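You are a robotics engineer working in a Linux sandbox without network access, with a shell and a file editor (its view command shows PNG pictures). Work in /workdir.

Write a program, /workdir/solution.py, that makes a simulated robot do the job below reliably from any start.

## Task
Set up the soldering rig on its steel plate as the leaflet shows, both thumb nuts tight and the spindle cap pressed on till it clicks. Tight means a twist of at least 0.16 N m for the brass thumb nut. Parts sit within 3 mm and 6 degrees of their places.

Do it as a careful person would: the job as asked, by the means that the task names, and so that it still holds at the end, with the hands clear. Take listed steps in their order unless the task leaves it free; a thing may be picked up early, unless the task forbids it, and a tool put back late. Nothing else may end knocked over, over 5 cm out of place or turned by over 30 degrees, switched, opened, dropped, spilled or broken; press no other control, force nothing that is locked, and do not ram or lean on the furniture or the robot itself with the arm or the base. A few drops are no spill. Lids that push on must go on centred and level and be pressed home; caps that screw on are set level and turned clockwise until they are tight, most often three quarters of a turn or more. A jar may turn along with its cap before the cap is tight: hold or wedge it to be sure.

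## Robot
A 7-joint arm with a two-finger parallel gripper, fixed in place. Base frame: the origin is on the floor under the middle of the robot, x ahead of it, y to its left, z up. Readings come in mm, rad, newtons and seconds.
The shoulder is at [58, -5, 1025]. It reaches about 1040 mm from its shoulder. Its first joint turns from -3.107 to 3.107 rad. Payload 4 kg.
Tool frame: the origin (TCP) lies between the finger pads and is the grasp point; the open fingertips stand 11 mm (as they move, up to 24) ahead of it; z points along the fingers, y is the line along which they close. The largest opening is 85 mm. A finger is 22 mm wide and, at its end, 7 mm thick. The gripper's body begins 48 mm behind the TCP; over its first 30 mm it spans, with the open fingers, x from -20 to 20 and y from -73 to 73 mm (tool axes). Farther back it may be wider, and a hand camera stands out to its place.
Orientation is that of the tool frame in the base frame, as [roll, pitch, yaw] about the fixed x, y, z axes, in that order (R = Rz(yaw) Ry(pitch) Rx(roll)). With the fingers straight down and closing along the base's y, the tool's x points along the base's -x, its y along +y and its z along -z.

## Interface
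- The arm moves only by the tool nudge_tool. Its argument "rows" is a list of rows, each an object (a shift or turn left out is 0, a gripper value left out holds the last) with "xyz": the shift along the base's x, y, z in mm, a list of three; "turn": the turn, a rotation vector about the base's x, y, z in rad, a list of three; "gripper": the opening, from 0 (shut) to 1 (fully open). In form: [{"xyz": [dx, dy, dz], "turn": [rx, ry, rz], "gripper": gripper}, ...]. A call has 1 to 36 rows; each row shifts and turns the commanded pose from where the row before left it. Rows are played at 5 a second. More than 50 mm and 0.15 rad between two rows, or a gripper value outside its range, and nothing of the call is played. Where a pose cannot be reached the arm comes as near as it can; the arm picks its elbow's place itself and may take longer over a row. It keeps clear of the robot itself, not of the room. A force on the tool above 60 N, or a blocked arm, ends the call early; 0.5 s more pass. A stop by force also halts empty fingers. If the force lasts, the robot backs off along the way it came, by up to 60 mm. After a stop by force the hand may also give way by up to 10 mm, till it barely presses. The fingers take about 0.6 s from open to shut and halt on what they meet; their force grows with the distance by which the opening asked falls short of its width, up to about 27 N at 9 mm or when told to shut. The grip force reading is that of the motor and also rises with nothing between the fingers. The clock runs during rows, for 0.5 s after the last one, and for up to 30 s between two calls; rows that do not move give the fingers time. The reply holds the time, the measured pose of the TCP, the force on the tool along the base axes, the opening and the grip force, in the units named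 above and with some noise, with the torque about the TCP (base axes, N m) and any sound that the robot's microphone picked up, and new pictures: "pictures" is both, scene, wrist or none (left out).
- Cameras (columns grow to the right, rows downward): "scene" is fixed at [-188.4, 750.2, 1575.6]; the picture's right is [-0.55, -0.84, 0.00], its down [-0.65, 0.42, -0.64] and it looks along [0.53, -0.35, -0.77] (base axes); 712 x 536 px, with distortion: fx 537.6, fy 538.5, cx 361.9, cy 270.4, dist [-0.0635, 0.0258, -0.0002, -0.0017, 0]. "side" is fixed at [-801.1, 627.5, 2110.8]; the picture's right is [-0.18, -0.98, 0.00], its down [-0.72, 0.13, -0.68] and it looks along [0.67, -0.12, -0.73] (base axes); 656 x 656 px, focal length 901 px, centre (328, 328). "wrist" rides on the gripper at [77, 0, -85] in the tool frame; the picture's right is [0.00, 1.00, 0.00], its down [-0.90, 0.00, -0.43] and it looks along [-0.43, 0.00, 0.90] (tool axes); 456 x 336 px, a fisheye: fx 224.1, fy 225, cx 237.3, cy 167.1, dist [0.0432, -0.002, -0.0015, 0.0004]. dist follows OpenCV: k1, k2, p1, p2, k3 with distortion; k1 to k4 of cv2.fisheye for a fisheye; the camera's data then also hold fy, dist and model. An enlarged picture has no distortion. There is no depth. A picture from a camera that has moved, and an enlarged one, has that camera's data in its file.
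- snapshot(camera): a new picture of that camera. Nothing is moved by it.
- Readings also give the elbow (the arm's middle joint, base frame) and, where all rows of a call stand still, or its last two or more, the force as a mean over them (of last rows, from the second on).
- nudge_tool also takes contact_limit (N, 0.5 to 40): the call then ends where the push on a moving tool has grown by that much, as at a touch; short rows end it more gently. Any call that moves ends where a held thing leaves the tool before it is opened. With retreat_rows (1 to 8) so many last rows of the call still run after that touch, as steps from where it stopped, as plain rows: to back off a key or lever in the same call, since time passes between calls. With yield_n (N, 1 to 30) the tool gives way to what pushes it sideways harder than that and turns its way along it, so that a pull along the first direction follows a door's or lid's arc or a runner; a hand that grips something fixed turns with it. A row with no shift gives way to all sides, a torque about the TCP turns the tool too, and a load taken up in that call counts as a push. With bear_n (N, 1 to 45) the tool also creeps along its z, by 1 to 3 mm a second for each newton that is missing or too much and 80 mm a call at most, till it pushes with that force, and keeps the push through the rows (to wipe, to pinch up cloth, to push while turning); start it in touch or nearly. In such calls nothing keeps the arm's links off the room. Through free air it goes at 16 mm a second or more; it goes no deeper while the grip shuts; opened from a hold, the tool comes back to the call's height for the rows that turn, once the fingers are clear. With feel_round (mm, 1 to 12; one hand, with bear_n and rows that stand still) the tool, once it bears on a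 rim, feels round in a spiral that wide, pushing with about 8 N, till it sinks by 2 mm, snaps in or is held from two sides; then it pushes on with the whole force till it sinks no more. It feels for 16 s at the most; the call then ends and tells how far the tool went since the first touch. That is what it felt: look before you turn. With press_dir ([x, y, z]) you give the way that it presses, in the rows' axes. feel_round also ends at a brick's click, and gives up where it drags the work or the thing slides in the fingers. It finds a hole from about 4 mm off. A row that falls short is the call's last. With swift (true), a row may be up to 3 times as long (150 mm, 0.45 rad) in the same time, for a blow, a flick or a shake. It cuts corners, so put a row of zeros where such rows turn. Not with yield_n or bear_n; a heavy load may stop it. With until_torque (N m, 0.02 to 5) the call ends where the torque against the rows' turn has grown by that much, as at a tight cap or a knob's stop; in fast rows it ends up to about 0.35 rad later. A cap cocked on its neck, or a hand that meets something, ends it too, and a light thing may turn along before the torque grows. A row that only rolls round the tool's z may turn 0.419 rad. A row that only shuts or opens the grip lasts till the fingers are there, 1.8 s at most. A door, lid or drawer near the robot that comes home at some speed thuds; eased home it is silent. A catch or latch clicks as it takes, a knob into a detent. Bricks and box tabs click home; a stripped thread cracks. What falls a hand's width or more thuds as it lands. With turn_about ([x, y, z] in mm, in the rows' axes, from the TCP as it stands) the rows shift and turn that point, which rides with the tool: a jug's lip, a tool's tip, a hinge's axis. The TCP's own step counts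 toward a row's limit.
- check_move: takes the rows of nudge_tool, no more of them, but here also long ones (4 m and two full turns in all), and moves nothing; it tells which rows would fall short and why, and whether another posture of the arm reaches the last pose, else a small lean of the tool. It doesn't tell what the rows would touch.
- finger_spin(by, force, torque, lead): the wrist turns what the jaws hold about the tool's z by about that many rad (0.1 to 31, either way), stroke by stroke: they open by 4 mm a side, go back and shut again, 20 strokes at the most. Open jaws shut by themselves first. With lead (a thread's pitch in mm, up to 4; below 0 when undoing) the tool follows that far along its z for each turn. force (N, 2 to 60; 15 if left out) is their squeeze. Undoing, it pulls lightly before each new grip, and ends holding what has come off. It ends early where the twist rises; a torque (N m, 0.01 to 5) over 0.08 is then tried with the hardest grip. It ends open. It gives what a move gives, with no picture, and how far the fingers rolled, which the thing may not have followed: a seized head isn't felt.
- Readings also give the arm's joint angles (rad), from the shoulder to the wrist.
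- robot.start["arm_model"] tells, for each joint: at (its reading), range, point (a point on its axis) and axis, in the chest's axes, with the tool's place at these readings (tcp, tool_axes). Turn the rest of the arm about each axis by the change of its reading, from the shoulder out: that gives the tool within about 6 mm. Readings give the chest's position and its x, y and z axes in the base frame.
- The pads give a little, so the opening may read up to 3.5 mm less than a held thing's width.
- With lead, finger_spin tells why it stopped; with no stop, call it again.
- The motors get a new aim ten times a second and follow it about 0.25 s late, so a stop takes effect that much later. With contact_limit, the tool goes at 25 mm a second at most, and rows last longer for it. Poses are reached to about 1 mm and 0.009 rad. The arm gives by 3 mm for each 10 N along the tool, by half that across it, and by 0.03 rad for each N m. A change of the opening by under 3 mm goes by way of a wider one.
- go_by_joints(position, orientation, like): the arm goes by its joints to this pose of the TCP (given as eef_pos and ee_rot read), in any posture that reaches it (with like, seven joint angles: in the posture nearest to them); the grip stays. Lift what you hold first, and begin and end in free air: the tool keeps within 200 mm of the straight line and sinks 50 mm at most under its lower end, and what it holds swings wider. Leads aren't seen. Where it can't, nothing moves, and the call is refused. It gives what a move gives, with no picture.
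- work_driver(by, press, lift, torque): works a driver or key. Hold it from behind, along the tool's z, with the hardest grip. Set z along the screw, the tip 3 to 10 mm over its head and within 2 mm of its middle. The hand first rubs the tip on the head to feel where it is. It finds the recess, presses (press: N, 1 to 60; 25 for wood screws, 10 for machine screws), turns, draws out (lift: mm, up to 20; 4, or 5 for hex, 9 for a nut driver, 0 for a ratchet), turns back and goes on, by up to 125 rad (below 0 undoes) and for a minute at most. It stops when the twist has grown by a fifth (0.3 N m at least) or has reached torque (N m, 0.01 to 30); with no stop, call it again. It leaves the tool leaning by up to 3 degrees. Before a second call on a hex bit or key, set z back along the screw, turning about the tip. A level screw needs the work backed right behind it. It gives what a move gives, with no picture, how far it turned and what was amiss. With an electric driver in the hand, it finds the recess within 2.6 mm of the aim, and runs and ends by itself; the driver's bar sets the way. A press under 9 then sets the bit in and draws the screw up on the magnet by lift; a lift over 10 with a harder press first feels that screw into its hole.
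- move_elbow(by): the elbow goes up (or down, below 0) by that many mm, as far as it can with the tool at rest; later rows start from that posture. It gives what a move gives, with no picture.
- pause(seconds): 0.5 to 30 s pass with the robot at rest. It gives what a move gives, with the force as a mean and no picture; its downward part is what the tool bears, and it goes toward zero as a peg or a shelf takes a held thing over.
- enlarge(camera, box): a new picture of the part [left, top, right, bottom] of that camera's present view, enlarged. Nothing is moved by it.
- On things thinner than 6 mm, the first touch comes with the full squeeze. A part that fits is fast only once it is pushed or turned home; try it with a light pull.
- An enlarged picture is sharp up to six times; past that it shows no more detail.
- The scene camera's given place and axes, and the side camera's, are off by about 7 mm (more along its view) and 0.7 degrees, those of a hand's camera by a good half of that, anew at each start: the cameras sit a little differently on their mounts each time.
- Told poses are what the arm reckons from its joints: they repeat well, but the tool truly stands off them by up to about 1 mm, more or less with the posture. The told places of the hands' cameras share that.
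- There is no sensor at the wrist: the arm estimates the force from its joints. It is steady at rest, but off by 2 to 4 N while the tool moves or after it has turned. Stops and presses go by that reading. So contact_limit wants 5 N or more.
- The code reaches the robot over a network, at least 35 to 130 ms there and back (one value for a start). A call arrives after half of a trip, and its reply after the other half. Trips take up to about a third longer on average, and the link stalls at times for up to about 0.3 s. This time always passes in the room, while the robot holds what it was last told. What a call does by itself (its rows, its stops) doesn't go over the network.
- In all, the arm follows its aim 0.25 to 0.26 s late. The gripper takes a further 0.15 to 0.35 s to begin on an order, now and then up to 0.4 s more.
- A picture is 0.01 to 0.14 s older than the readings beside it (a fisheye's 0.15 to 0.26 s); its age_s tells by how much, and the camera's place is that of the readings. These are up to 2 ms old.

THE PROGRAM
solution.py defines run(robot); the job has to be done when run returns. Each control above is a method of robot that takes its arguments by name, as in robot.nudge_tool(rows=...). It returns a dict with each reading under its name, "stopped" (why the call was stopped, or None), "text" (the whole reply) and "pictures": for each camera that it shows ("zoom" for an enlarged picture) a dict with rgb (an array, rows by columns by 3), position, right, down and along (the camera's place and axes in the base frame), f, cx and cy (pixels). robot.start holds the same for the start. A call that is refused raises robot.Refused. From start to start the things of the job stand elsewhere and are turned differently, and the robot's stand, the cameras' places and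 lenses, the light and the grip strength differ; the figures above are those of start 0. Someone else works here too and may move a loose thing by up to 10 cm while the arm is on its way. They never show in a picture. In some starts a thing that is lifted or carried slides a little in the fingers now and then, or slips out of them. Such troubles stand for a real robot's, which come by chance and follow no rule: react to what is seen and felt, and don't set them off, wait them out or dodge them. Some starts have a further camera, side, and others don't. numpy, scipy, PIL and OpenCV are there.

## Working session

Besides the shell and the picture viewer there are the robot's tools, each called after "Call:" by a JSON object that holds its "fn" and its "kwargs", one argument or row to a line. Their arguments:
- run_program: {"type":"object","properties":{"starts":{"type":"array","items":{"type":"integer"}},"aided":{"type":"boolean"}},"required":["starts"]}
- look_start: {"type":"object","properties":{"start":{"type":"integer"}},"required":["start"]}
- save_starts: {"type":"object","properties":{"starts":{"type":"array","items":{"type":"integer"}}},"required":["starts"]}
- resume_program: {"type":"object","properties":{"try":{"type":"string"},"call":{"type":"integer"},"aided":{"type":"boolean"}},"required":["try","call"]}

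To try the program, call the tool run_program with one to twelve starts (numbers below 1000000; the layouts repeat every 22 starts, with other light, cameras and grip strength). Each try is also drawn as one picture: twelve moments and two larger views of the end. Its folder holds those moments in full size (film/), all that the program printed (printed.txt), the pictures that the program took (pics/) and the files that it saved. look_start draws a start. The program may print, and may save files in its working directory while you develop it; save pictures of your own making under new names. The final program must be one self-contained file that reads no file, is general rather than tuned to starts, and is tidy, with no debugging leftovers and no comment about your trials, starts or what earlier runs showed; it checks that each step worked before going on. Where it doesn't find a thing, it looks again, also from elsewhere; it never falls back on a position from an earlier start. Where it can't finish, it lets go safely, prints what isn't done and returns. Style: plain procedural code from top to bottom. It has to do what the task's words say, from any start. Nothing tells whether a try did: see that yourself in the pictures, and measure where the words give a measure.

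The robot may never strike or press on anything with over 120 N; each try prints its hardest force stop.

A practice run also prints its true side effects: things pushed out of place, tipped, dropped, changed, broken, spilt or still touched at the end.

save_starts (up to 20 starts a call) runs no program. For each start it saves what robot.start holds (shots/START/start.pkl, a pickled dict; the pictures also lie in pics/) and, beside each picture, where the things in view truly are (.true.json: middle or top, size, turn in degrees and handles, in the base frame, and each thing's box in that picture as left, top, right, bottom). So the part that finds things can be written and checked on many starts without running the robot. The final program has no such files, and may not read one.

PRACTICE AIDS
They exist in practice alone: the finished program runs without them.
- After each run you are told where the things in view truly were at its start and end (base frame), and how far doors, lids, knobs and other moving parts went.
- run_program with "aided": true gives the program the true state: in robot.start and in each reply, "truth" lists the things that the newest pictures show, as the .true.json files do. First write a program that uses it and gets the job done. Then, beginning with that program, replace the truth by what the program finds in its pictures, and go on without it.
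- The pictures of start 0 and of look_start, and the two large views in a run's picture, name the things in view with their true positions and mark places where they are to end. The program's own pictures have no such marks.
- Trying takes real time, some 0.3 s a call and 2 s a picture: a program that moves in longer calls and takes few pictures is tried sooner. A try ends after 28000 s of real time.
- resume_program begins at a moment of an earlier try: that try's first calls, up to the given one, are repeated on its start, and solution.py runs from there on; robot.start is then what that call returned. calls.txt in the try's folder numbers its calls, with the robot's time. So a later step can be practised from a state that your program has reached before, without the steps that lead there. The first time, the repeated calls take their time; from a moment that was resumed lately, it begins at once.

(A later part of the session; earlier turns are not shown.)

```bash
cd /workdir; cat src/50_room.py src/55_plan.py
```

```text
# ---------------------------------------------------------------- what stands in the hand's way

RAY_STEP, RING_STEP = 0.003, 2.0
LEVELS = np.r_[-1, np.arange(0, 60, 1.0), np.arange(60, 120, 5), np.arange(120, 400, 20)]


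def disc(size):
    return cv2.getStructuringElement(cv2.MORPH_ELLIPSE, (size, size))


def grown(mask, size):
    return cv2.dilate(mask.astype(np.uint8), disc(size)) > 0


def opened(mask, size):
    return cv2.morphologyEx(mask.astype(np.uint8), cv2.MORPH_OPEN, disc(size)) > 0


def outline_of(view, some):
    """The pixels that these things cover, with a margin."""
    covered = np.zeros(view["rgb"].shape[:2], np.uint8)
    for thing in some:
        corners = project(view, apply(camera(view) @ thing["pose"], SHAPES[thing["name"]]["corners"]))
        cv2.fillConvexPoly(covered, cv2.convexHull(corners.clip(-2000, 2000).astype(np.int32)), 1)
    return grown(covered, 17)


def within(places, points, margin):
    """Which places lie inside the convex outline of these points, seen from above."""
    inside = np.ones(places.shape[:-1], bool)
    for side in ConvexHull(points[:, :2]).equations:
        inside[inside] = places[inside][:, :2] @ side[:2] + side[2] < margin
    return inside


def find_walls(places, table, wall):
    """The walls, as directions and distances from the shoulder: straight edges of the table with a wall's colour beyond."""
    walls = []
    spots = places[table & grown(~table, 3) & grown(wall & ~table, 61)]
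    angles = np.radians(np.arange(0, 360, 0.5))
    ways = np.c_[np.cos(angles), np.sin(angles)]
    farthest = np.percentile(places[table][::160] @ ways.T, 97, axis=0)
    for _ in range(2):
        counts = np.array([np.histogram(spots @ way, 400, (0, 1200))[0] for way in ways])
        counts *= 3 * np.arange(400) > np.maximum(farthest, 100)[:, None]
        way, step = np.unravel_index(counts.argmax(), counts.shape)
        if counts.max() > 40:
            walls.append((ways[way], 3.0 * step + 22))
            spots = spots[spots @ ways[way] < 3 * step - 18]
    return walls


def map_room(views):
    """Map the height of all that is not a part, on rays from the shoulder: tray, leads, leaflet, box, wall."""
    angles = now["bearing"] + RAY_STEP * np.arange(-500, 500)[:, None]
    out = RING_STEP * np.arange(600)
    grid = np.stack(np.broadcast_arrays(out * np.cos(angles), out * np.sin(angles), TABLE - SHOULDER[2]), -1)
    grid = (grid + SHOULDER).astype(np.float32)
    votes = np.zeros((*grid.shape[:2], 5), np.uint8)
    for view in views:
        light, red, _ = tones(view, 3.0)
        calm = cv2.dilate(np.abs(tones(view, 1.2)[0] - light), disc(9)) < 0.035
        known = outline_of(view, things)
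        wood, bare = (np.abs(red - 0.21) < 0.11) & (light > -1), (np.abs(red) < 0.04) & (light > -0.8)
        wide = opened(known | wood | bare & calm, 35)
        wall = (np.abs(red + 0.1) < 0.06) & calm & ~known
        marks = np.dstack([known | (wood | bare) & calm, wide, wood & ~known, wall, np.ones_like(wall)])
        for band, tally in zip(np.split(grid, 10), np.split(votes, 10)):
            pixels = project(view, apply(camera(view), band))
            tally += sample(marks.astype(np.uint8), pixels) * in_picture(view, pixels)[..., None]
    now["marks"] = np.where(grown(votes[..., 4] == 0, 9)[..., None], (votes > 0) | now.get("marks", False), votes > 0)
    plain, wide, wood, wall, _ = now["marks"].transpose(2, 0, 1)
    _, label, stats, _ = cv2.connectedComponentsWithStats(wide.astype(np.uint8))
    table = label == 1 + stats[1:, cv2.CC_STAT_AREA].argmax()
    now["walls"] = find_walls(grid[..., :2] - np.float32(SHOULDER[:2]), table, wall)
    behind = wall_gap(grid) < 0
    beyond_front = (np.cumsum(table, 1) > 0) & ~grown(behind, 35)
    small, big = opened(~plain & beyond_front, 4), opened(~table & beyond_front, 27)
    thickness = cv2.distanceTransform(small.astype(np.uint8), cv2.DIST_L2, 5) * RING_STEP
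    run_in = np.cumsum(big, 1)
    run_in -= np.maximum.accumulate(run_in * ~big, 1)
    room = np.max([np.clip(5 * thickness - 20, 7.9, 20) * small, np.maximum(80, 1.9 * RING_STEP * run_in) * big,
                   500 * behind], 0)
    _, label, stats, _ = cv2.connectedComponentsWithStats(opened(wood & table, 3).astype(np.uint8))
    for k in np.nonzero(stats[1:, cv2.CC_STAT_AREA] > 100)[0] + 1:
        tray = within(grid, grid[label == k], 0) if stats[k, cv2.CC_STAT_AREA] > 3000 else label == k
        room = np.maximum(room, 7.9 * tray)
    for corners in now["stands"]:
        room = np.maximum(room, (corners[:, 2].min() - TABLE - 1) * within(grid, corners, -4))
    now.update(room=room, table=table & (room == 0), remoteness=RING_STEP * signed_distance(table))


def room_at(name, x, y):
    """The values of a map of the room at these places."""
    x, y = x - SHOULDER[0], y - SHOULDER[1]
    ray = np.rint(wrap(np.arctan2(y, x) - now["bearing"]) / RAY_STEP).astype(int) + 500
    return now[name][ray.clip(0, 999), np.rint(np.hypot(x, y) / RING_STEP).astype(int).clip(0, 599)]


def heights_round(middle, half, step, skip=None):
    """The height of everything but one thing above the table, on a square grid round a place."""
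    x, y = np.meshgrid(*(m + np.arange(-half, half, step) for m in middle[:2]))
    parts = np.zeros(x.shape, np.float32)
    faces = np.concatenate([apply(thing["pose"], SHAPES[thing["name"]]["tri"]) for thing in things if thing is not skip])
    faces = faces[np.abs(faces[:, :, :2] - middle[:2]).max(2).min(1) < half + 150]
    for face in faces[np.argsort(faces[:, :, 2].max(1))]:
        corners = np.rint((face[:, :2] - middle[:2] + half) / step * 8).astype(np.int32)
        cv2.fillConvexPoly(parts, corners, float(face[:, 2].max() - TABLE), shift=3)
    return np.maximum(parts, room_at("room", x, y))


def signed_distance(solid):
    solid = solid.astype(np.uint8)
    return (np.minimum(cv2.distanceTransform(1 - solid, cv2.DIST_L2, 5), 300)
            - np.minimum(cv2.distanceTransform(solid, cv2.DIST_L2, 5), 300))


def clearance_near(middle, skip=None):
    """A function that tells how far points near a place are, sideways, from what is as high as they are."""
    heights = heights_round(middle, 260, 1.0, skip)
    slices = np.empty((len(LEVELS), *heights.shape), np.int8)
    for k, level in enumerate(LEVELS):
        if k and not ((heights > LEVELS[k - 1]) & (heights <= level)).any():
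            slices[k] = slices[k - 1]
        else:
            slices[k] = 5 * signed_distance(heights > level).clip(-25, 25)

    def clearance(points):
        column, row = np.moveaxis(np.rint(points[..., :2] - middle[:2] + 260).astype(int).clip(0, 519), -1, 0)
        return slices[np.maximum(np.searchsorted(LEVELS, points[..., 2] - TABLE, "right") - 1, 0), row, column] / 5
    return clearance


# ---------------------------------------------------------------- choosing grips and ways

# Where each part is gripped: x along it, the way the fingers close, its width there, the height of the fingertips
# and of the top of the gripped faces above its underside, and how much less this grip is liked.
SITES = {"spacer": [(0, 90, 16, 4, 18, 0)],
         "carrier": [(0, 90, 56, -7, 5.8, 0), (0, 90, 56, -1.2, 5.8, 2), (35, 90, 56, -1.2, 5.8, 6), (51.3, 90, 31.5, 6, 9, 12)],
         "board": [(0, 90, 49, -4.2, 1.6, 0), (0, 90, 49, -1.2, 1.6, 8), (25, 90, 49, -1.2, 1.6, 11), (-25, 90, 49, -1.2, 1.6, 11)],
         "clamp": [(-5.8, 90, 13.9, 0.6, 7.8, 0), (7, 0, 32, -5, 7.8, 3), (7, 0, 32, 1, 7.8, 14)],
         "nut": [(0, 90, 24, 3, 12.7, 0)],
         "cradle": [(0, 90, 28, 0.8, 7.8, 0), (0, 0, 80, 0.8, 7.8, 3), (34.15, 0, 6.1, 9.5, 30, 10)],
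         "dish": [(0, 90, 54.2, 4.6, 12.5, 0), (0, 0, 54.2, 4.6, 12.5, 0)],
         "jar": [(0, 90, 34.6, 14, 38, 0), (0, 90, 34.6, 24, 38, 0.5)],
         "tin": [(0, 90, 46.2, 9, 22.7, 0)],
         "sponge": [(0, 90, 47, 7.5, 16.5, 0), (0, 0, 47, 7.5, 16.5, 0)],
         "spindle": [(0, 90, 8, 30, 51, 0)],
         "spool": [(0, 90, 50, 1, 28, 0)],
         "cap": [(0, 90, 18, 3, 12, 0)],
         "iron": [(-27, 90, 19, 3, 13.4, 0), (-45, 90, 19, 3, 13.4, 0.7)]}
# These are brought only to so far above their seats: the board and the sponge, where the fingertips would meet what
# lies round them; the nut and the cap, where screwing and pressing begin.
DROPS = {"board": 3.8, "sponge": 3.5, "nut": 4.8, "cap": 3.4}
TILTS = np.radians(sorted(range(-55, 56, 5), key=abs))
# How far each open finger may stand off a part, and how much less that is liked.
GAPS = ((6, 0), (3, 0.4), (1.5, 3))
REVERSIBLE = ("spacer", "spool", "sponge")
# Costs of a hand pose or a plan: up to the first it is easy, from the second on it will not do.
EASY, HOPELESS = 10, 60
BY_FEEL = dict(contact_limit=12)


@functools.cache
def hand_points(width):
    """Points on the outside of the hand at this opening, in the tool frame, and the room that each of them wants."""
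    tip, y = fingertip(width), width / 2

    def sheet(x, low, high, z, step):
        spans = [np.linspace(a, b, int((b - a) / step) + 2) for a, b in (x, (low, high))]
        return np.stack(np.meshgrid(*spans, z), -1).reshape(-1, 3)

    pads = np.r_[sheet((-9, 9), y, y + 6.6, tip, 7), sheet((-11, 11), y, y + 6.8, [tip - 2, tip - 10], 7)]
    links = np.concatenate([sheet((-13, 13), y + out - 8, y + out, tip - back, 9)
                            for back, out in ((18, 15), (27, 20), (35, 24), (48, 31))])
    body = np.concatenate([sheet((-20, 20), 0, max(y + 31, 62), [-48, -80], 21), sheet((40, 102), 0, 25, [-70, -125], 21),
                           *(ring(48, 48, 48, z)[:18:3] for z in range(-78, -360, -40))])
    room = np.repeat([3.0, 5.0, 14.0], [len(pads), len(links), len(body)])
    half = np.r_[pads, links, body]
    return np.r_[half, half * [1, -1, 1]], np.r_[room, room]


def lowest(hand, width):
    """The height of the finger pads' lowest corner."""
    corners = itertools.product((-9, 9), (-width / 2, width / 2), [fingertip(width)])
    return apply(hand, list(corners))[:, 2].min()


def grip_at(site, turn, tilt, roll=0.0):
    """The hand's pose in a part's frame that grips it at a site, turned about its upright and tilted.

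    A hand that also leans to the side holds the part across its corners, with the lower fingertip at its foot.
    """
    x, way, width, tips, top, _ = site
    hand = pose(turn=(roll, 0, 0)) @ pose(turn=(0, tilt, 0)) @ DOWN
    pad = apply(hand, np.stack(np.meshgrid(np.arange(-11, 12), 0, fingertip(width) - np.arange(37)), -1).reshape(-1, 3))
    rise = (1 if roll else tips) - lowest(hand, width)
    touching = pad[pad[:, 2] + rise < top]
    aside = -np.tan(roll) * (rise - (top + 1) / 2)
    return flat(x, 0, 0, np.radians(way - 90) + turn) @ moved(hand, (-touching[:, 0].mean(), aside, rise))


def rolls_at(site):
    """How the hand may lean to the side at a site: not at all, or so far that the higher fingertip still reaches it."""
    roll = min(np.arcsin(np.clip((site[4] - 5) / site[2], 0, 1)), 0.3)
    return (0, roll, -roll) if roll > 0.1 else (0,)


def spread_out(hands, points):
    """The places of points on the hand, for each of these hand poses."""
    return points @ hands[:, :3, :3].transpose(0, 2, 1) + hands[:, None, :3, 3]


def trouble(hands, width, gap, clearance):
    """How badly these hand poses suit the arm and what stands round them."""
    points, room = map(np.concatenate, zip(hand_points(min(width + 2 * gap, 85)), hand_points(width)))
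    spots = spread_out(hands, points)
    spots[..., 2] += 3.8 - 0.76 * room
    short = np.clip(1 - clearance(spots) / room, 0, 3).max(1)
    high = hands.copy()
    high[:, 2, 3] = np.maximum(high[:, 2, 3] + 50, TABLE + 110)
    effort = np.maximum(strain(hands), strain(high))
    return 6 * short ** 3 + effort ** 2 + 400 * np.maximum(effort - 1, 0) + 10 * (effort > 1)


def alike(name, T):
    """All poses in which a part stands as it does at T."""
    count = SYMMETRY[name] or 72
    return np.array([T @ flat(0, 0, 0, 2 * np.pi * k / count) for k in range(count)])


def upside_down(name):
    return pose((0, 0, SHAPES[name]["corners"][:, 2].max()), (np.pi, 0, 0))


def way_to_pick(thing, grip, width, clearance):
    """The best use of a grip on a thing as it lies: its cost, the hand's pose, the thing's pose in the hand."""
    poses = alike(thing["name"], thing["pose"])
    if thing["name"] in REVERSIBLE:
        poses = np.r_[poses, poses @ upside_down(thing["name"])]
    elif lean_of(thing["pose"]) > 2:
        grip = upside_down(thing["name"]) @ grip
    hands = poses @ grip
    usable = (np.abs(hands[:, 2, 1]) < 0.45) & (hands[:, 2, 2] < -0.55)
    if not usable.any():
        return dict(cost=np.inf)
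    poses, hands, rises = poses[usable], hands[usable], 0
    slant = hands[:, 2, 1]
    if lean_of(thing["pose"]) > 0.05:
        floor = max(corners_of(thing)[:, 2].min(), TABLE)
        rises = np.maximum(floor + 1 - np.array([lowest(hand, width) for hand in hands]), 0)
        hands[:, :3, 3] += ([0, 0, 1] - slant[:, None] * hands[:, :3, 1]) * (rises / (1 - slant ** 2))[:, None]
    costs = np.array([trouble(pose((0, 0, 1.2)) @ hands, width, gap, clearance) + dislike for gap, dislike in GAPS])
    costs += 3 * (1 - hands[:, 2, 2] ** 2) + 30 * slant ** 2 + (rises / 4) ** 2
    for other in thing["blocked"]:
        costs += 8 * ((hands[:, :3, :3] * other[:3, :3]).sum((1, 2)) > 1 + 2 * np.cos(0.2))
    gap, k = np.unravel_index(costs.argmin(), costs.shape)
    return dict(cost=costs.min(), hand=hands[k], held=inv(hands[k]) @ poses[k], width=width, gap=GAPS[gap][0])


def free_spot(thing):
    """A clear piece of table within easy reach, on which a thing can be set down to be gripped anew."""
    middle = stance(now["bearing"], 520, 0, 0)[:3, 3]
    x, y = np.meshgrid(*(m + np.arange(-400, 400, 4.0) for m in middle[:2]))
    free = 4 * signed_distance((heights_round(middle, 400, 4.0, thing) > 0) | ~room_at("table", x, y))
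    high = 4 * signed_distance(room_at("room", x, y) > 50)
    merit = np.minimum(free, 55) + 0.3 * np.minimum(high, 150) - 0.1 * np.abs(distance_out((x, y)) - 520)
    return np.array([x.flat[merit.argmax()], y.flat[merit.argmax()], TABLE])


def lying_at(name, spot, turn=np.eye(4)):
    """The poses in which a part, turned so, can be set down on a spot."""
    rest = resting(SHAPES[name], turn)
    return np.array([flat(*spot, yaw) @ rest for yaw in np.arange(72) * np.pi / 36])


def way_to_put(goals, held, width, clearance, slack=0.0):
    """The best of these goals for a thing that is held so: its cost and the goal, raised where the fingers need it."""
    hands = goals @ inv(held)
    if hands[0, 2, 2] > -0.55:
        return np.inf, None
    raised = max(TABLE + 0.7 - lowest(hands[0], width), 0)
    costs = trouble(pose((0, 0, raised + slack)) @ hands, width, 3, clearance)
    return costs.min() + raised, pose((0, 0, raised)) @ goals[costs.argmin()]


def plan_move(thing, seat):
    """The best grip for taking a thing to its seat; or, if none serves for both ends, to a free spot on the table.

    There it is stood upright; one that lies upside down is first laid on its side.
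    """
    name, best = thing["name"], dict(cost=np.inf)
    at_pick = clearance_near(thing["pose"][:3, 3], thing)
    upright, overturned = lean_of(thing["pose"]) < 0.2, lean_of(thing["pose"]) > 2 and name not in REVERSIBLE
    for detour in (0, 5):
        if detour > best["cost"] or (detour and best["cost"] < HOPELESS and (name == "board" or "set aside" in thing)):
            break
        spot = free_spot(thing) if detour else seat[:3, 3]
        goals = lying_at(name, spot) if detour else alike(name, moved(seat, (0, 0, DROPS.get(name, 0))))
        at_goal = clearance_near(spot, thing)
        dislike_of_tilt = 0.3
        if name == "nut" and not detour:
            dislike_of_tilt = 20 if strain(goals @ grip_at(SITES[name][0], 0, 0)).min() < 1 or not upright else 1
        leaning = detour and SYMMETRY[name] and lean_of(thing["pose"]) < 0.05
        grips = [(site, turn, roll) for site in SITES[name] for turn in ((0, np.pi) if SYMMETRY[name] else (0,))
                 for roll in (rolls_at(site) if leaning else (0,))]
        for tilt, (site, turn, roll) in itertools.product(TILTS, grips):
            cost = detour + site[5] + 3 * tilt ** 2 + (tilt != 0) * dislike_of_tilt + 2 * (roll != 0)
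            pick = way_to_pick(thing, grip_at(site, turn, tilt, roll), site[2], at_pick) if cost < best["cost"] else best
            if cost + pick["cost"] < best["cost"]:
                if overturned and detour:
                    closing, along = pick["held"][1:3, :3]
                    quarter = np.pi / 2 * closing * -np.sign(np.cross(closing, along)[2])
                    goals = lying_at(name, spot, pose(turn=quarter))
                more, goal = way_to_put(goals, pick["held"], site[2], at_goal)
                if cost + pick["cost"] + more < best["cost"]:
                    best = dict(pick, cost=cost + pick["cost"] + more, goal=goal, direct=not detour)
    return best


def route(goal, step):
    """The best way from above the hand's pose to above the goal, as poses about a step apart.

    Also tells whether that way, and the goal itself, are clear.
    """
    points = hand_points(round(now["width"]))[0]
    held = [thing for thing in things if "held" in thing]
    for thing in held:
        points = np.r_[points, apply(thing["held"], SHAPES[thing["name"]]["corners"][::3])]
    middle = stance(now["bearing"], 550, 0, 0)[:3, 3]
    heights = cv2.dilate(heights_round(middle, 750, 3.0, *held).astype(np.float32), disc(7))
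    a, b = stance_of(now["hand"]), stance_of(goal)

    def way(level, turning_place, lean, step):
        ends = np.maximum([a, b], np.where(np.arange(6) == 2, level, -np.inf))
        between = [np.r_[turning_place, ends[:, 2].mean(), end[3], lean * end[4:]] for end in ends] if turning_place else []
        return np.array(swing([ends[0], *between, ends[1]], step))

    def headroom(hands):
        spots = spread_out(hands, points)
        column, row = np.moveaxis(((spots[..., :2] - middle[:2] + 750) / 3).round().astype(int).clip(0, 499), -1, 0)
        return spots[..., 2] - TABLE - heights[row, column]

    least, best = np.inf, None
    places = [(), a[:2], b[:2], (a + b)[:2] / 2, (now["bearing"], 520), ((a[0] + b[0]) / 2, 520)]
    options = [(tuple(place), 1) for place in places] + [(place, 0) for place in places[4:] if abs(a[4]) + abs(b[4]) > 0.3]
    for rise, option in itertools.product((0, 15, 30, 45, 65, 90, 130, 180), options):
        if rise < least:
            hands = way(min(a[2], b[2]) + rise, *option, 15)
            cost = rise + len(hands) + 20 * (headroom(hands) < 12).sum() + 3000 * max(strain(hands).max() - 1, 0)
            if cost < least:
                least, best = cost, (min(a[2], b[2]) + rise, *option)
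    now["route cost"] = least #D
    return way(*best, step), headroom(way(*best, 15)).min() > 3, headroom(goal[None]).min() > 3


def straighten(robot):
    """Bring the arm back into its usual posture, high over the middle of the work place."""
    home = stance(now["bearing"], 480, SURVEY_HEIGHT, -np.pi / 2)
    say("  UNFOLD", now["joints"]) #D
    for shift in ([0, 0, 1], [1, 1, 1]):
        play(robot, straight(now["hand"], moved(now["hand"], (home - now["hand"])[:3, 3] * shift)), rest=2)
    unfold(robot, home)


def travel(robot, goal):
    """Go up, over and down to a pose, by feel where the way is not clear. Tells whether the hand got there."""
    step = 30 if any("held" in thing for thing in things) else 45
    for _ in range(2):
        over, way_clear, goal_clear = route(goal, step)
        if now["route cost"] > 200 or not way_clear or not goal_clear: say("  route cost", now["route cost"], way_clear, goal_clear) #D
        if over[0][2, 3] > now["hand"][2, 3] + 3 and not play(robot, straight(now["hand"], over[0], step)):
            return False
        if not follow(robot, over, **({} if way_clear else BY_FEEL)):
            return False
        if close_to(now["hand"], over[-1], 15, 0.12):
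            play(robot, straight(now["hand"], goal, step), rest=2, **({} if goal_clear else BY_FEEL))
            return close_to(now["hand"], goal, 6, 0.05)
        straighten(robot)
    return False
```

```bash
cd /workdir; cat src/60_survey.py
```

```text
# ---------------------------------------------------------------- surveying the table

KIT = ["spacer", "spacer", "carrier", "board", "clamp", "clamp", "nut", "nut", "cradle", "dish", "jar", "tin", "sponge",
       "spindle", "spool", "cap", "iron"]
# Bearing from the middle of the work place (degrees), distance out, and tilt (degrees) of the hand for a survey.
STATIONS = [(-12, 460, -22), (-8, 600, 0), (8, 500, 0), (24, 600, 0), (40, 540, 0)]
# These parts wait on stands: their heights, and the colour round them.
STANDS = {"carrier": (14, "ground"), "board": (16, "wood"), "clamp": (13, "wood")}
# By how many degrees each part may lie tipped over.
TIPS = {"spacer": (90,), "clamp": (90, 180, 270), "nut": (45, 90, 135, 180), "cradle": (90, 180), "dish": (180,),
        "jar": (90, 180), "tin": (90, 180), "sponge": (90,), "spindle": (96, 180), "spool": (90,), "cap": (90, 180)}
SMALL = ("nut", "spacer", "cap")
SURVEY_HEIGHT = 1060.0
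COARSE, FINE = (3, 2, 1.3, 0.9, 0.6, 0.5), (2, 1.3, 0.9, 0.6, 0.4, 0.3, 0.2)
ASIDES = (0, 6, -8, 25)
# Scores from which a place is worth a closer look, from which a part counts as seen, and from which it is beyond doubt.
WORTH_A_LOOK, PLAUSIBLE, SURE = 0.05, 0.11, 0.2


def survey(robot, aside):
    """Pictures of the whole work place from high above."""
    views = []
    for offset, out, tilt in STATIONS:
        way = now["bearing"] + np.radians(offset + aside)
        goal = stance(way, out, SURVEY_HEIGHT, -np.pi / 2, np.radians(tilt))
        if "room" not in now and (now["joints"][1] < 0 or abs(now["joints"][2]) > 1.5):
            unfold(robot, goal)
        if "room" in now:
            travel(robot, goal)
        else:
            play(robot, rows_along(swing([stance_of(now["hand"]), stance_of(goal)], 45)), rest=2)
        left, right = (-20, -360) if tilt else (160, -140)
        for r in (330, 570, 810):
            corners = [(r + k, y, TABLE) for k in (-150, 150) for y in (left, right)]
            views.append(look(robot, apply(flat(*SHOULDER[:2], 0, way), corners)))
    return views


def look_at_fingers(robot):
    views = []
    for width in (49, 85):
        set_opening(robot, width)
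        tip = fingertip(width)
        corners = itertools.product((-14, 14), (-width / 2 - 10, width / 2 + 10), (tip - 40, tip + 3))
        views.append(look(robot, apply(now["hand"], list(corners))))
    return views


def calibrate(finger_views, views=(), plate=None):
    """Find how the camera sits on the hand, from the finger pads and from the plate as seen from several places."""
    def mount(x):
        return pose(x[:3], x[3:6])

    terms = [(view, SHAPES["pad"], lambda x, w=view["width"], side=side: inv(CAMERA_MOUNT @ mount(x)) @ pad_pose(w + x[6], side), ())
             for view in finger_views for side in (1, -1)]
    terms += [(view, SHAPES["plate"], lambda x, T=view["told"]: inv(T @ mount(x)) @ moved(plate["pose"], x[7:10], (0, 0, x[10])), ())
              for view in views]
    x = fit(terms, np.array([5, 5, 5, 0.007, 0.007, 0.007, 0.15, 4, 4, 0.7, 0.02]), (6, 4, 3, 2, 1.5, 1, 0.7, 0.5, 0.3, 0.2))
    now["mount error"] = mount(x)
    if plate:
        plate["pose"] = moved(plate["pose"], x[7:10], (0, 0, x[10]))


def play_of(thing, shift):
    """How far a loose thing's pose may be off: one that stands upright stays so, and at its height."""
    if lean_of(thing["pose"]) > 0.05:
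        return shift, shift, 3, 0.3, 0.3, 0.2
    return shift, shift, 0.5, 0, 0, 0.1 * (SYMMETRY[thing["name"]] > 0)


def score_of(views, thing):
    """A thing's agreement with the pictures. A small toppled part must also not be a piece of something else."""
    doubtful = lean_of(thing["pose"]) > 0.2 and thing["name"] in SMALL
    thing["spill"] = spill(views, thing) if doubtful else 0 #D
    return agreement(views, thing) * (np.exp(-12 * max(spill(views, thing) - 0.06, 0)) if doubtful else 1)


def candidates(views, name, middle, radius, floors, tip=0):
    """Poses at which the pictures show a part, each with its score."""
    small = np.ptp(SHAPES[name]["corners"], axis=0)[:2].max() < 35
    found = []
    for T in guesses(views, name, turns_of(name, tip), middle, radius, floors, 6 if small and not tip else 3):
        centre = apply(T, main_colour(SHAPES[name])[1])
        for flip in (0, np.pi) if SYMMETRY[name] == 1 else (0,):
            thing = dict(name=name, pose=pose(centre, (0, 0, flip)) @ pose(-centre) @ T)
            refine(views, [thing], play_of(thing, 3), (6, 4) * (name == "plate") + COARSE)
            if floors is HEAPS:
                fit_aslant(views, thing)
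            found.append(dict(thing, score=score_of(views, thing)))
    return found


def middle_of(thing):
    corners = SHAPES[thing["name"]]["corners"]
    return apply(thing["pose"], (corners.max(0) + corners.min(0)) / 2)


def overlap(a, b):
    """Whether the middle of one thing lies within the other."""
    def inside(one, other):
        corners = SHAPES[other["name"]]["corners"]
        spot = apply(inv(other["pose"]), middle_of(one))
        top = PLATE_TOP if other["name"] == "plate" else corners[:, 2].max() + (-2 if "seated" in other else 5)
        return (spot > corners.min(0) - 5).all() and (spot < np.r_[corners.max(0)[:2] + 5, top]).all()
    return inside(a, b) or (b["name"] != "plate" and inside(b, a))


def missing():
    names = list(KIT)
    for thing in things[1:]:
        names.remove(thing["name"])
    return names


def loose():
    return [thing for thing in things[1:] if "seated" not in thing and "held" not in thing]


def rig():
    return things[:1] + [thing for thing in things if "seated" in thing]


def forget(thing):
    things[:] = [other for other in things if other is not thing]


def merit_of(thing):
    """A find's score, lessened where it is toppled or hemmed in by clutter."""
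    merit = thing["score"] * (1 - 0.3 * (lean_of(thing["pose"]) > 0.2) - 0.2 * abs(np.sin(2 * lean_of(thing["pose"]))))
    corners, ways = corners_of(thing), ring(1, 1, 1, 0)
    halo = (corners[(ways @ corners.T).argmax(1)] + middle_of(thing)) / 2 + 22 * ways
    merit *= np.mean(room_at("remoteness", *halo.T[:2]) < 10) ** 2
    if "first room" in now and room_at("first room", *middle_of(thing)[:2]) > corners_of(thing)[:, 2].min() - TABLE + 3:
        merit *= 0.5
    return merit


def doubts_about(thing):
    """How often a close look found nothing at a thing's place."""
    return sum(norm(middle_of(thing) - middle_of(other)) < 8 for other in now["refuted"])


def find_missing(views, middle, radius, least, names=KIT, any_way_up=True, hints=(), fallen=()):
    """Search the pictures for the parts whose places are not known; round where one fell, also on top of other things."""
    found = list(hints)
    for name in dict.fromkeys(name for name in missing() if name in names):
        floors = [(0, "ground"), (8, "wood")]
        for tip in (0, *TIPS.get(name, ()) * any_way_up):
            stand = [STANDS[name]] if name in STANDS and not tip else []
            found += candidates(views, name, middle, radius, stand + floors * (any_way_up or not stand), tip)
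            if name in fallen:
                found += candidates(views, name, fallen[name], min(radius, 110), HEAPS, tip)

    def promise(thing):
        away = norm((middle_of(thing) - fallen[thing["name"]])[:2]) if thing["name"] in fallen else np.inf
        return merit_of(thing) * 0.3 ** doubts_about(thing) * (1 + 2 * np.exp(-(away / 130) ** 2))

    for thing in sorted(found, key=promise, reverse=True):
        rivals = loose() if any(thing is hint for hint in hints) else things
        if (thing["name"] in missing() and thing["score"] > least and doubts_about(thing) < 3
                and merit_of(thing) > WORTH_A_LOOK and not any(overlap(thing, other) for other in rivals)):
            things.append(thing)
            thing.update(disturbed="first room" in now, blocked=thing.get("blocked", []))
            say("found", thing["name"], thing["pose"][:3, 3], np.degrees(lean_of(thing["pose"])), thing["score"], merit_of(thing), true_error(thing)) #D
    DEBUG["found"] = found #D


def best_plate(views, middle, radius):
    found = candidates(views, "plate", middle, radius, [(0, "ground")])
    return max(found, key=lambda thing: thing["score"], default=None)


def get_bearings(robot):
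    """Find the plate, the parts and what else stands on the table. Tells whether the plate was found."""
    scene = robot.start["pictures"]["scene"]
    middle = scene["position"] + scene["along"] * (TABLE - scene["position"][2]) / scene["along"][2]
    now.update(bearing=bearing(middle), refuted=[], stands=[], fallen={}, surveys=0, lens=robot.start["pictures"]["wrist"])
    for aside in ASIDES:
        views = survey(robot, aside)
        now["white"] = np.median([table_colour(view["rgb"]) for view in views], 0)
        finger_views = look_at_fingers(robot)
        calibrate(finger_views)
        plate = best_plate(views, middle, 300)
        if plate:
            calibrate(finger_views, views, plate)
            say("plate", plate["pose"][:3, 3], np.degrees(yaw_of(plate["pose"])), plate["score"], agreement(views, plate)) #D
            if agreement(views, plate) > PLAUSIBLE:
                things.append(plate)
                map_room(views)
                find_missing(views, plate["pose"][:3, 3], 560, PLAUSIBLE, any_way_up=False)
                now["stands"] = [corners_of(thing) for thing in loose() if thing["name"] in STANDS]
                map_room(views)
                if missing():
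                    find_missing(views, plate["pose"][:3, 3], 560, WORTH_A_LOOK)
                    map_room(views)
                now["first room"] = now["room"]
                return True
    return False


def rig_support(views):
    """The share of the rig's edges that the pictures confirm."""
    shares, counts = np.transpose([
        support(view, SHAPES[thing["name"]], camera(view) @ thing["pose"], covers(view, [thing]), 0.7)
        for view in views for thing in rig()])
    return shares @ counts / (counts.sum() + 20)


def look_round(robot, hints=()):
    """Survey the table again: follow the plate if it was moved, and search for the parts that are not where they were."""
    now["surveys"] += 1
    views = survey(robot, ASIDES[now["surveys"] % len(ASIDES)])
    refine(views, rig(), (3, 3, 0.3, 0, 0, 0.02), COARSE)
    say("look round", rig_support(views)) #D
    if rig_support(views) < 0.3:
        plate = best_plate(views, things[0]["pose"][:3, 3], 150)
        if plate and plate["score"] > agreement(views, things[0]):
            change = plate["pose"] @ inv(things[0]["pose"])
            for thing in rig():
                thing["pose"] = change @ thing["pose"]
    for thing in loose():
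        refine(views, [thing], play_of(thing, 1), COARSE[2:])
        in_view = any(in_picture(view, project(view, apply(camera(view), middle_of(thing))), 10) for view in views)
        if in_view and agreement(views, thing) < WORTH_A_LOOK:
            say("  gone", thing["name"], agreement(views, thing)) #D
            forget(thing)
    for thing in hints:
        refine(views, [thing], play_of(thing, 1), COARSE[2:])
        fit_aslant(views, thing)
        thing["score"] = score_of(views, thing)
    find_missing(views, things[0]["pose"][:3, 3], 600, WORTH_A_LOOK, hints=hints, fallen=now["fallen"])
    map_room(views)
```

```bash
cd /workdir; cat src/70_handle.py src/80_job.py
```

```text
# ---------------------------------------------------------------- picking up and putting down

def look_at(robot, thing, margin):
    corners = corners_of(thing)
    return look(robot, (corners + margin * ring(1, 1, 1, 0)[::4, None]).reshape(-1, 3))


def top_of(thing):
    return corners_of(thing)[:, 2].max()


def lift(robot, rise):
    return play(robot, straight(now["hand"], moved(now["hand"], (0, 0, rise)), 12), rest=2)


def easiest(poses, dislike):
    """The best of these poses for the empty hand, or None if none of them is easy."""
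    costs = trouble(poses, now["width"], 0, clearance_near(poses[:, :3, 3].mean(0)))
    return poses[(costs + dislike).argmin()] if costs.min() < EASY else None


def beside(hover):
    """A pose above and beside this one, for a second view."""
    poses = np.array([moved(hover, 70 * way + [0, 0, 50]) for way in ring(1, 1, 1, 0)[::3]])
    side = easiest(poses, -np.abs((poses - hover)[:, :3, 3] @ hover[:3, 1]) / 70)
    return moved(hover, (0, 0, 40)) if side is None else side


def viewpoint(thing):
    """A pose above a thing from which to look at it, or None."""
    spot = middle_of(thing)
    leans = [(heading, 0) for heading in np.arange(-12, 0) * np.pi / 6] + [(-np.pi, 0.35), (-np.pi, 0.7)]
    poses = np.array([stance(bearing(spot), distance_out(spot) - (85 + rise) * tilt,
                             max(top_of(thing), TABLE + 50) + rise, heading, tilt)
                      for rise in (45, 90, 150) for heading, tilt in leans])
    turns = np.array([norm(turn_between(now["hand"], T)) for T in poses])
    return easiest(poses, poses[:, 2, 2] + poses[:, 2, 3] / 20 + 0.1 * turns)


def fit_aslant(views, thing):
    """Let a thing lean, and lie higher or lower, if that suits the pictures much better."""
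    before = thing["pose"], agreement(views, thing)
    refine(views, [thing], (3, 3, 5, 0.15, 0.15, 0.1 * (SYMMETRY[thing["name"]] > 0)), (6, 4, 3) + FINE)
    say("  aslant", before[1], agreement(views, thing), (thing["pose"] - before[0])[:3, 3], np.degrees(turn_between(before[0], thing["pose"]))) #D
    if agreement(views, thing) < 1.25 * before[1] + 0.02:
        thing["pose"] = before[0]


def borne_out(view, thing, T=None):
    """The share of a thing's edges that a picture confirms, at its pose or another."""
    T = thing["pose"] if T is None else T
    return support(view, SHAPES[thing["name"]], camera(view) @ T, covers(view, [thing]))[0]


def fit_up_or_down(view, thing, rises, margin, spread, frame=np.eye(4)):
    """Fit a thing near its pose or, if that is better by a margin, at one of these heights above. Gives the edges' share."""
    other = max((moved(thing["pose"], (0, 0, rise)) for rise in rises), key=lambda T: borne_out(view, thing, T))
    trials = []
    for start, doubt in ((thing["pose"], 0), (other, margin)):
        thing["pose"] = start
        refine([view], [thing], spread, FINE[2:], frame)
        trials.append((borne_out(view, thing) - doubt, thing["pose"]))
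    say("  up or down" + " SLID" * int(trials[1][0] > trials[0][0]), trials[0][0], trials[1][0], (trials[1][1] - trials[0][1])[:3, 3]) #D
    share, thing["pose"] = max(trials, key=lambda trial: trial[0])
    return share


def inspect(robot, thing, hover):
    """Look closely at a thing from two sides, ending above it. Tells whether it lies as it was thought to."""
    name, before, views = thing["name"], thing["pose"], []
    for goal in (beside(hover), hover):
        arrived = travel(robot, goal)
        views.append(look_at(robot, thing, 14))
    refine(views, [thing], play_of(thing, 3), (4, 3) + FINE)
    if thing["disturbed"]:
        fit_aslant(views, thing)
    say("  two views", six(thing["pose"] @ inv(before))[3:], (thing["pose"] - before)[:3, 3], "z", thing["pose"][2, 3] - TABLE, agreement(views[:1], thing)) #D
    refine(views[1:], [thing], play_of(thing, 1) * np.array([1, 1, 0.1, 0.2, 0.2, 1]), FINE[2:])
    score = score_of(views[1:], thing)
    say("  near view", (thing["pose"] - before)[:3, 3], score, np.array(thing["why"]), true_error(thing)); show(views[1], [thing], "pick_" + thing["name"]) #D
    unsure = "checked" not in thing and (lean_of(thing["pose"]) > 0.2 or thing["disturbed"] and score < 0.3)
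    thing["checked"] = True
    if unsure or score < (0.3 if name in SMALL else PLAUSIBLE):
        forget(thing)
        views[1] = look_at(robot, thing, 45)
        thing["score"] = 1.2 * score_of(views, thing)
        find_missing(views, before[:3, 3], 50, 0.1, [name], hints=[thing] * int(score > 0.1),
                     fallen={name: middle_of(thing)} if thing["disturbed"] else {})
        if things[-1] is not thing:
            if things[-1]["name"] == name and overlap(things[-1], thing):
                things[-1].update(checked=True, blocked=thing["blocked"])
            else:
                now["refuted"].append(thing)
            return False
    return arrived and close_to(before, thing["pose"], 5, 0.06)


def check(robot, thing):
    """Look closely at a thing from well above it. Tells whether it lies as it was thought to."""
    hover = viewpoint(thing)
    say("check", thing["name"], thing["pose"][:3, 3], merit_of(thing), None if hover is None else hover[2, 3]) #D
    as_thought = hover is None or inspect(robot, thing, hover)
    thing["checked"] = True
    return as_thought


def refute(thing):
    forget(thing)
    now["refuted"].append(thing)


def take_stock(robot):
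    """Look closely at the doubtful finds, and again for what is missing, so that the hand knows what to keep clear of."""
    for _ in range(16):
        doubtful = [thing for thing in loose() if merit_of(thing) < SURE and "checked" not in thing]
        if doubtful:
            check(robot, doubtful[0])
        elif missing() and now["surveys"] < 3:
            look_round(robot)
        else:
            return


def disturb(thing):
    """Mark a thing as one that may now lie in any way."""
    thing["disturbed"] = True
    thing.pop("checked", None)
    thing.pop("seated", None)


def grip(robot, thing, plan, hand):
    """Go down to a thing and grip it; for a thin one, as deep as what it lies on allows. Tells whether it is held."""
    above, deepest = now["hand"], SITES[thing["name"]][0][3]
    spare = np.clip(lowest(inv(plan["held"]), plan["width"]) - deepest, 0, 3) * (deepest < 0)
    play(robot, straight(above, moved(hand, (0, 0, above[2, 3] - hand[2, 3] - 15))), rest=1)
    play(robot, straight(now["hand"], moved(hand, (0, 0, -spare)), 3), contact_limit=8)
    say("  down", six(inv(hand) @ now["hand"]), now["force"]) #D
    if now["hand"][2, 3] < hand[2, 3] + 2.5:
        play(robot, [dict(gripper=0)], rest=2)
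        say("  gripped", now["width"], plan["width"], six(inv(hand) @ now["hand"]), now["force"]) #D
        if -4.5 < now["width"] - plan["width"] < 2.5:
            shift = (inv(now["hand"]) @ hand @ plan["held"] - plan["held"])[:3, 3] * [1, 0, 1]
            thing.update(held=moved(plan["held"], shift), gripped=moved(plan["held"], shift), width=now["width"])
            return True
        set_opening(robot, plan["width"] + 2 * plan["gap"])
    lift(robot, above[2, 3] - now["hand"][2, 3])
    disturb(thing)
    thing["blocked"].append(hand)
    return False


def in_fingers(thing):
    return now["width"] > thing["width"] - 4


def still_held(robot, thing):
    """Check that a thing is still in the hand, and find how it lies there: as gripped, slid down, or turned."""
    play(robot, [], rest=2)
    if not in_fingers(thing):
        say("  LOST", now["width"], middle_of(thing), now.get("slipped at")) #D
        now["fallen"][thing["name"]] = now.pop("slipped at", middle_of(thing))
        forget(thing)
        return False
    view = look_at(robot, thing, 10)
    say("  as gripped", now["width"] - thing["width"], true_error(thing)) #D
    thing["pose"] = gripped = now["hand"] @ thing["gripped"]
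    share = fit_up_or_down(view, thing, -np.arange(1.5, 9), 0.05, (0.5, 0.1, 0.25, 0.005, 0.02, 0.005), now["hand"])
    if share < 0.62:
        straight_pose, thing["pose"] = thing["pose"], gripped
        refine([view], [thing], (5, 0.1, 5, 0.005, 0.3, 0.005), (6, 4, 3) + FINE, now["hand"])
        say("  turned" + " SLID" * int(borne_out(view, thing) > share + 0.2), borne_out(view, thing), true_error(thing)) #D
        if borne_out(view, thing) < share + 0.2:
            thing["pose"] = straight_pose
    thing["held"] = inv(now["hand"]) @ thing["pose"]
    say("  in hand", (thing["held"] - thing["gripped"])[:3, 3], np.degrees(turn_between(thing["gripped"], thing["held"]))[1], share, true_error(thing)) #D
    show(view, [thing], "hand_" + thing["name"]) #D
    return True


def carry(robot, thing, goal):
    """Take a held thing to a pose. Tells whether it is still in the hand."""
    for _ in range(3):
        travel(robot, goal @ inv(thing["held"]))
        if not still_held(robot, thing):
            return False
        if close_to(thing["pose"], goal, 3, 0.05):
            break
    return True


def find_rig(robot, spot):
    """Find the plate and what stands on it anew, from where the hand is. Tells whether it is there."""
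    view = look(robot, spot + ring(100, 100, 100, 0))
    before = things[0]["pose"]
    level = flat(*before[:2, 3], TABLE, yaw_of(before)) @ inv(before)
    for thing in rig():
        thing["pose"] = level @ thing["pose"]
    refine([view], rig(), (2, 2, 0.5, 0.001, 0.001, 0.003), FINE)
    say("  rig", (things[0]["pose"] - before)[:3, 3], np.degrees(turn_between(before, things[0]["pose"])), rig_support([view]), true_error(things[0])); show(view, rig() + [t for t in things if "held" in t], "rig") #D
    return rig_support([view]) > 0.25


def lower(robot, thing, goal, depth):
    """Bring a held thing from above to a pose, by feel for the last part. Tells whether it went in."""
    hand = goal @ inv(thing["held"])
    slide = np.clip((hand - goal @ inv(thing["gripped"]))[2, 3], 0, 9)
    near_enough = 3.5 if thing["name"] in ("board", "sponge") else 1.5
    for rise in (depth + 6, depth + 2.5):
        play(robot, straight(now["hand"], moved(hand, (0, 0, rise))), rest=1)
    say("  aim", (now["hand"] - hand)[:3, 3], now["force"]) #D
    play(robot, straight(now["hand"], moved(hand, (0, 0, -1.5 - slide)), 2.5), contact_limit=9)
    say("  lowered", (now["hand"] - hand)[:3, 3], now["force"]) #D
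    short, before = now["hand"][2, 3] - hand[2, 3], np.inf
    while near_enough < short < before - 1.5 and in_fingers(thing):
        play(robot, [], rest=10, bear_n=10, feel_round=2.5, press_dir=[0, 0, -1])
        say("  FELT", (now["hand"] - hand)[:3, 3], now["force"]) #D
        short, before = now["hand"][2, 3] - hand[2, 3], short
    return in_fingers(thing) and short < max(near_enough, min(depth - 2.5, 5))


def let_go(robot, thing):
    set_opening(robot, thing["width"] + 7)
    del thing["held"]
    lift(robot, top_of(thing) - lowest(now["hand"], now["width"]) + 25)


def set_aside(robot, thing, goal=None):
    """Put a held thing down on a free spot of the table."""
    if goal is None:
        spot = free_spot(thing)
        turn = np.eye(4) if lean_of(thing["pose"]) < 0.2 else thing["pose"]
        goal = way_to_put(lying_at(thing["name"], spot, turn), thing["held"], thing["width"], clearance_near(spot, thing))[1]
    if carry(robot, thing, moved(goal, (0, 0, 20))):
        hand = goal @ inv(thing["held"])
        play(robot, straight(now["hand"], moved(hand, (0, 0, 8))), rest=1)
        play(robot, straight(now["hand"], moved(hand, (0, 0, -1)), 1.5), contact_limit=6)
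        let_go(robot, thing)
        thing["pose"] = moved(goal, (0, 0, TABLE - apply(goal, SHAPES[thing["name"]]["corners"])[:, 2].min()))
        thing["set aside"] = True


# ---------------------------------------------------------------- the job

# The leaflet's steps: the part, what it goes on, its seat there, and from how high above that it is guided.
STEPS = [("spacer", "plate", flat(*STUDS[0], 10), 41), ("spacer", "plate", flat(*STUDS[1], 10), 41),
         ("carrier", "plate", flat(-38, -48, 28), 23),
         ("board", "carrier", flat(0, 0, 5.8), 4),
         ("clamp", "plate", flat(*STUDS[0], 33.8), 17), ("clamp", "plate", flat(*STUDS[1], 33.8, np.pi), 17),
         ("nut", "plate", flat(*STUDS[0], 42.6), 4), ("nut", "plate", flat(*STUDS[1], 42.6), 4),
         ("cradle", "plate", flat(38, 72, 10), 8), ("dish", "plate", flat(-84, 22, 10), 4),
         ("jar", "plate", flat(62, 22, 10), 7), ("tin", "plate", flat(-8, 22, 10), 7),
         ("sponge", "plate", flat(-84, 22, 13.3), 10),
         ("spindle", "plate", flat(86, -44, 14.1), 11),
         ("spool", "spindle", flat(0, 0, 13.4), 41),
         ("cap", "spindle", flat(0, 0, 46.1), 5),
         ("iron", "plate", flat(2.8, 72, 35.9, np.pi), 12)]


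def spin_tight(robot):
    """Run a held nut down its stud with an upright hand, and try it again a little harder. Tells whether it is tight."""
    start = now["hand"][2, 3] #D
    for _ in range(5):
        reply = note(robot.finger_spin(by=20, lead=1, torque=0.24, force=15))
        say("  spun", reply["fingers rolled"], now["hand"][2, 3] - start) #D
        if reply["stopped"]:
            reply = note(robot.finger_spin(by=4, torque=0.29, force=15))
            say("  spun again", reply["fingers rolled"], reply["stopped"]) #D
            return True
    return False


def stroke_tight(robot, thing):
    """Run a held nut down its stud with a leaning hand, in strokes about the stud, until the fingers slip on it.

    Tells whether it is tight, as shown by the twist that lets go whenever the fingers open.
    """
    axis, hand = flat(*thing["pose"][:2, 3], 0), now["hand"]
    hands = np.array([axis @ flat(0, 0, 0, 0.08 * k) @ inv(axis) @ hand for k in range(14, -15, -1)])
    blocked = np.r_[True, trouble(hands, thing["width"], 4, clearance_near(hand[:3, 3], thing)) > 4, True]
    hands = hands[min(14 - np.argmax(blocked[14::-1]), 12):max(15 + np.argmax(blocked[16:]), 17)]
    say("  strokes", len(hands), np.degrees(stance_of(hand)[3:])) #D
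    turned, twists = 0.0, []
    while turned < 70:
        first = np.argmin([norm(turn_between(now["hand"], T)) for T in hands])
        sunk = np.minimum(turned + 0.08 * np.arange(len(hands) - first), 32) / (2 * np.pi)
        play(robot, rows_along([moved(T, (0, 0, -depth)) for T, depth in zip(hands[first:], sunk)]), rest=4)
        turned += 0.08 * (len(sunk) - 1)
        twist = now["torque"][2]
        set_opening(robot, thing["width"] + 8)
        twists.append(twist - now["torque"][2])
        say("  stroke", turned, twists[-1]) #D
        if turned > 46 and np.mean(twists[-5:]) > 0.035:
            return True
        play(robot, rows_along([now["hand"], *(moved(T, (0, 0, -sunk[-1])) for T in hands[-2::-1])]), rest=1)
        play(robot, straight(now["hand"], moved(hands[0], (0, 0, -sunk[-1]))), rest=1)
        play(robot, [dict(gripper=0)], rest=1)
    return False


def tighten(robot, thing):
    return spin_tight(robot) if now["hand"][2, 2] < -np.cos(0.05) else stroke_tight(robot, thing)


def press_home(robot):
    """Press the held cap down until it clicks. Tells whether it did."""
    for limit in (15, 22, 30):
        if "snap" not in now["heard"]:
            play(robot, straight(now["hand"], moved(now["hand"], (0, 0, -7 - 0.5 * limit)), 1), contact_limit=limit)
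            say("  pressed", now["hand"][2, 3], now["force"], now["heard"]) #D
    return "snap" in now["heard"]


def sits_right(robot, thing):
    """Look at a thing that was just put on its seat. Tells whether it is there."""
    find_rig(robot, thing["pose"][:3, 3])
    before, view = thing["pose"], look_at(robot, thing, 10)
    fit_up_or_down(view, thing, np.arange(4, 13, 1.5), 0.12, (1, 1, 0.3, 0.01, 0.01, 0.03 * (SYMMETRY[thing["name"]] > 0)))
    say("  placed", (thing["pose"] - before)[:3, 3], np.degrees(turn_between(before, thing["pose"])), agreement([view], thing), np.array(thing["why"]), true_error(thing)); show(view, [thing], "placed_" + thing["name"]) #D
    level = moved(before, (thing["pose"] - before)[:3, 3] * [1, 1, 0], turn_between(before, thing["pose"]) * [0, 0, 1])
    fit_aslant([view], thing)
    seen = agreement([view], thing) > 0.07 and close_to(before, thing["pose"], 3, 0.06)
    if seen:
        thing["pose"] = level
    return seen


def fix(robot, thing, target):
    """Tighten or press home a held thing that is on its seat, let go of it and check it. Tells whether all is well."""
    now["heard"] = ""
    name = thing["name"]
    fast = tighten(robot, thing) if name == "nut" else press_home(robot) if name == "cap" else True
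    let_go(robot, thing)
    thing.update(pose=min(alike(name, target), key=lambda T: norm(turn_between(T, thing["pose"]))), seated=True)
    if sits_right(robot, thing) and fast:
        return True
    say("  NOT FIXED", fast) #D
    disturb(thing)
    return False


def mount(robot, thing, base, seat, depth):
    """Take a held thing to its seat on a base and fix it there. Tells whether that worked."""
    name = thing["name"]
    for _ in range(3):
        goals = alike(name, moved(base["pose"] @ seat, (0, 0, DROPS.get(name, 0))))
        cost, goal = way_to_put(goals, thing["held"], thing["width"], clearance_near(goals[0, :3, 3], thing), slack=2)
        if cost > 1.4 * HOPELESS:
            say("  NO WAY TO PUT", cost) #D
            break
        relative = inv(base["pose"]) @ goal
        if not carry(robot, thing, moved(goal, (0, 0, depth + 12))):
            return False
        if not find_rig(robot, goal[:3, 3]):
            look_round(robot)
            continue
        save_state(f"hover{DEBUG['calls']}") if name in ("nut", "cap") else None #D
        if lower(robot, thing, base["pose"] @ relative, depth):
            return fix(robot, thing, base["pose"] @ seat)
        lift(robot, depth + 12)
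    set_aside(robot, thing)
    return False


def on_seat(thing, target, height):
    """Whether a thing stands on its seat, or at most so high above it."""
    offset = (thing["pose"] - target)[:3, 3]
    return (norm(offset[:2]) < 2.5 and -3 < offset[2] < height
            and min(norm(turn_between(T, thing["pose"])) for T in alike(thing["name"], target)) < 0.07)


def do_step(robot, name, base_name, seat, depth):
    """Carry out one step of the leaflet, trying anew where something goes wrong. Tells whether it is done."""
    base = next(thing for thing in rig() if thing["name"] == base_name)
    if base_name == "carrier":
        base["pose"] = min(alike("carrier", base["pose"]), key=lambda T: norm(turn_between(T, things[0]["pose"])))
    lifted = False
    for _ in range(24):
        target = base["pose"] @ seat
        choice = [thing for thing in loose() if thing["name"] == name]
        if not choice:
            look_round(robot, [dict(name=name, pose=target)] * lifted)
            continue
        thing = min(choice, key=lambda thing: lean_of(thing["pose"]) - 9 * (norm((thing["pose"] - target)[:2, 3]) < 20))
        if thing["disturbed"] and "checked" not in thing:
            check(robot, thing)
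            continue
        if name not in ("nut", "cap") and "checked" in thing and on_seat(thing, target, 2):
            thing["seated"] = True
            return True
        before, plan = thing["pose"], plan_move(thing, target)
        if plan["cost"] > HOPELESS:
            say(name, "NO PLAN", plan["cost"], thing["pose"][:3, 3], true_error(thing)) #D
            if check(robot, thing):
                refute(thing)
            continue
        say(name, "cost", plan["cost"], plan["direct"], "gap", plan["gap"], "pick", np.degrees(stance_of(plan["hand"])[3:]), "place", np.degrees(stance_of(plan["goal"] @ inv(plan["held"]))[3:])) #D
        set_opening(robot, plan["width"] + 2 * plan["gap"])
        rise = top_of(thing) - lowest(plan["hand"], plan["width"]) + 20
        hover = moved(plan["hand"], (0, 0, rise))
        if not inspect(robot, thing, hover):
            thing["blocked"] += [hover] * (not close_to(now["hand"], hover, 6, 0.05))
            continue
        started = name in ("nut", "cap") and on_seat(thing, target, 6)
        if not grip(robot, thing, plan, thing["pose"] @ inv(before) @ plan["hand"]):
            continue
        if started:
            if fix(robot, thing, target):
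                return True
            continue
        lift(robot, rise)
        lifted = True
        if still_held(robot, thing):
            if not plan["direct"]:
                set_aside(robot, thing, plan["goal"])
            elif mount(robot, thing, base, seat, depth):
                return True
    return False


def stand_clear(robot):
    """Put down whatever is still in the hand, and take the hand up and away."""
    for thing in things:
        if "held" in thing:
            depth = corners_of(thing)[:, 2].min() - TABLE + 2
            play(robot, straight(now["hand"], moved(now["hand"], (0, 0, -depth)), 4), contact_limit=7)
            let_go(robot, thing)
    if "room" in now:
        travel(robot, stance(now["bearing"], 520, SURVEY_HEIGHT, -np.pi / 2))


def run(robot):
    robot = Counting(robot) #D
    done = 0
    try:
        import cProfile; profile = cProfile.Profile(); profile.enable() #D
        note(robot.start)
        if "RESUME" in globals(): #D
            DEBUG["calls"], n_, t_ = pickle.load(open("/workdir/runs/%s/state_%s.pkl" % RESUME, "rb")); now.update(n_); things[:] = t_ #D
            now["room"] = now["room"].astype(float); done = RESUME[1] + 1 if RESUME[1] != "survey" else 0; note(robot.start) #D
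            for t in things: t.setdefault("blocked", []) #D
            now.setdefault("surveys", 0) #D
        if "RESUME" in globals() or get_bearings(robot): #R if get_bearings(robot):
            take_stock(robot) if "RESUME" not in globals() else None #R take_stock(robot)
            save_state("survey") #D
            while done < len(STEPS) and do_step(robot, *STEPS[done]):
                save_state(done) #D
                done += 1
                if done == globals().get("LAST"): break #D
        stand_clear(robot)
    except robot.Refused as refusal:
        print("The robot refused a move:", refusal)
        stand_clear(robot)
    except Exception: #D
        import traceback; print(traceback.format_exc()) #D
    if done < len(STEPS):
        print("Not done:", ", ".join(step[0] for step in STEPS[done:]))
    else: #D
        print("ALL DONE", time.process_time()) #D
    profile.disable(); profile.dump_stats("profile.out") #D
    print(" " * 2500) #D
```

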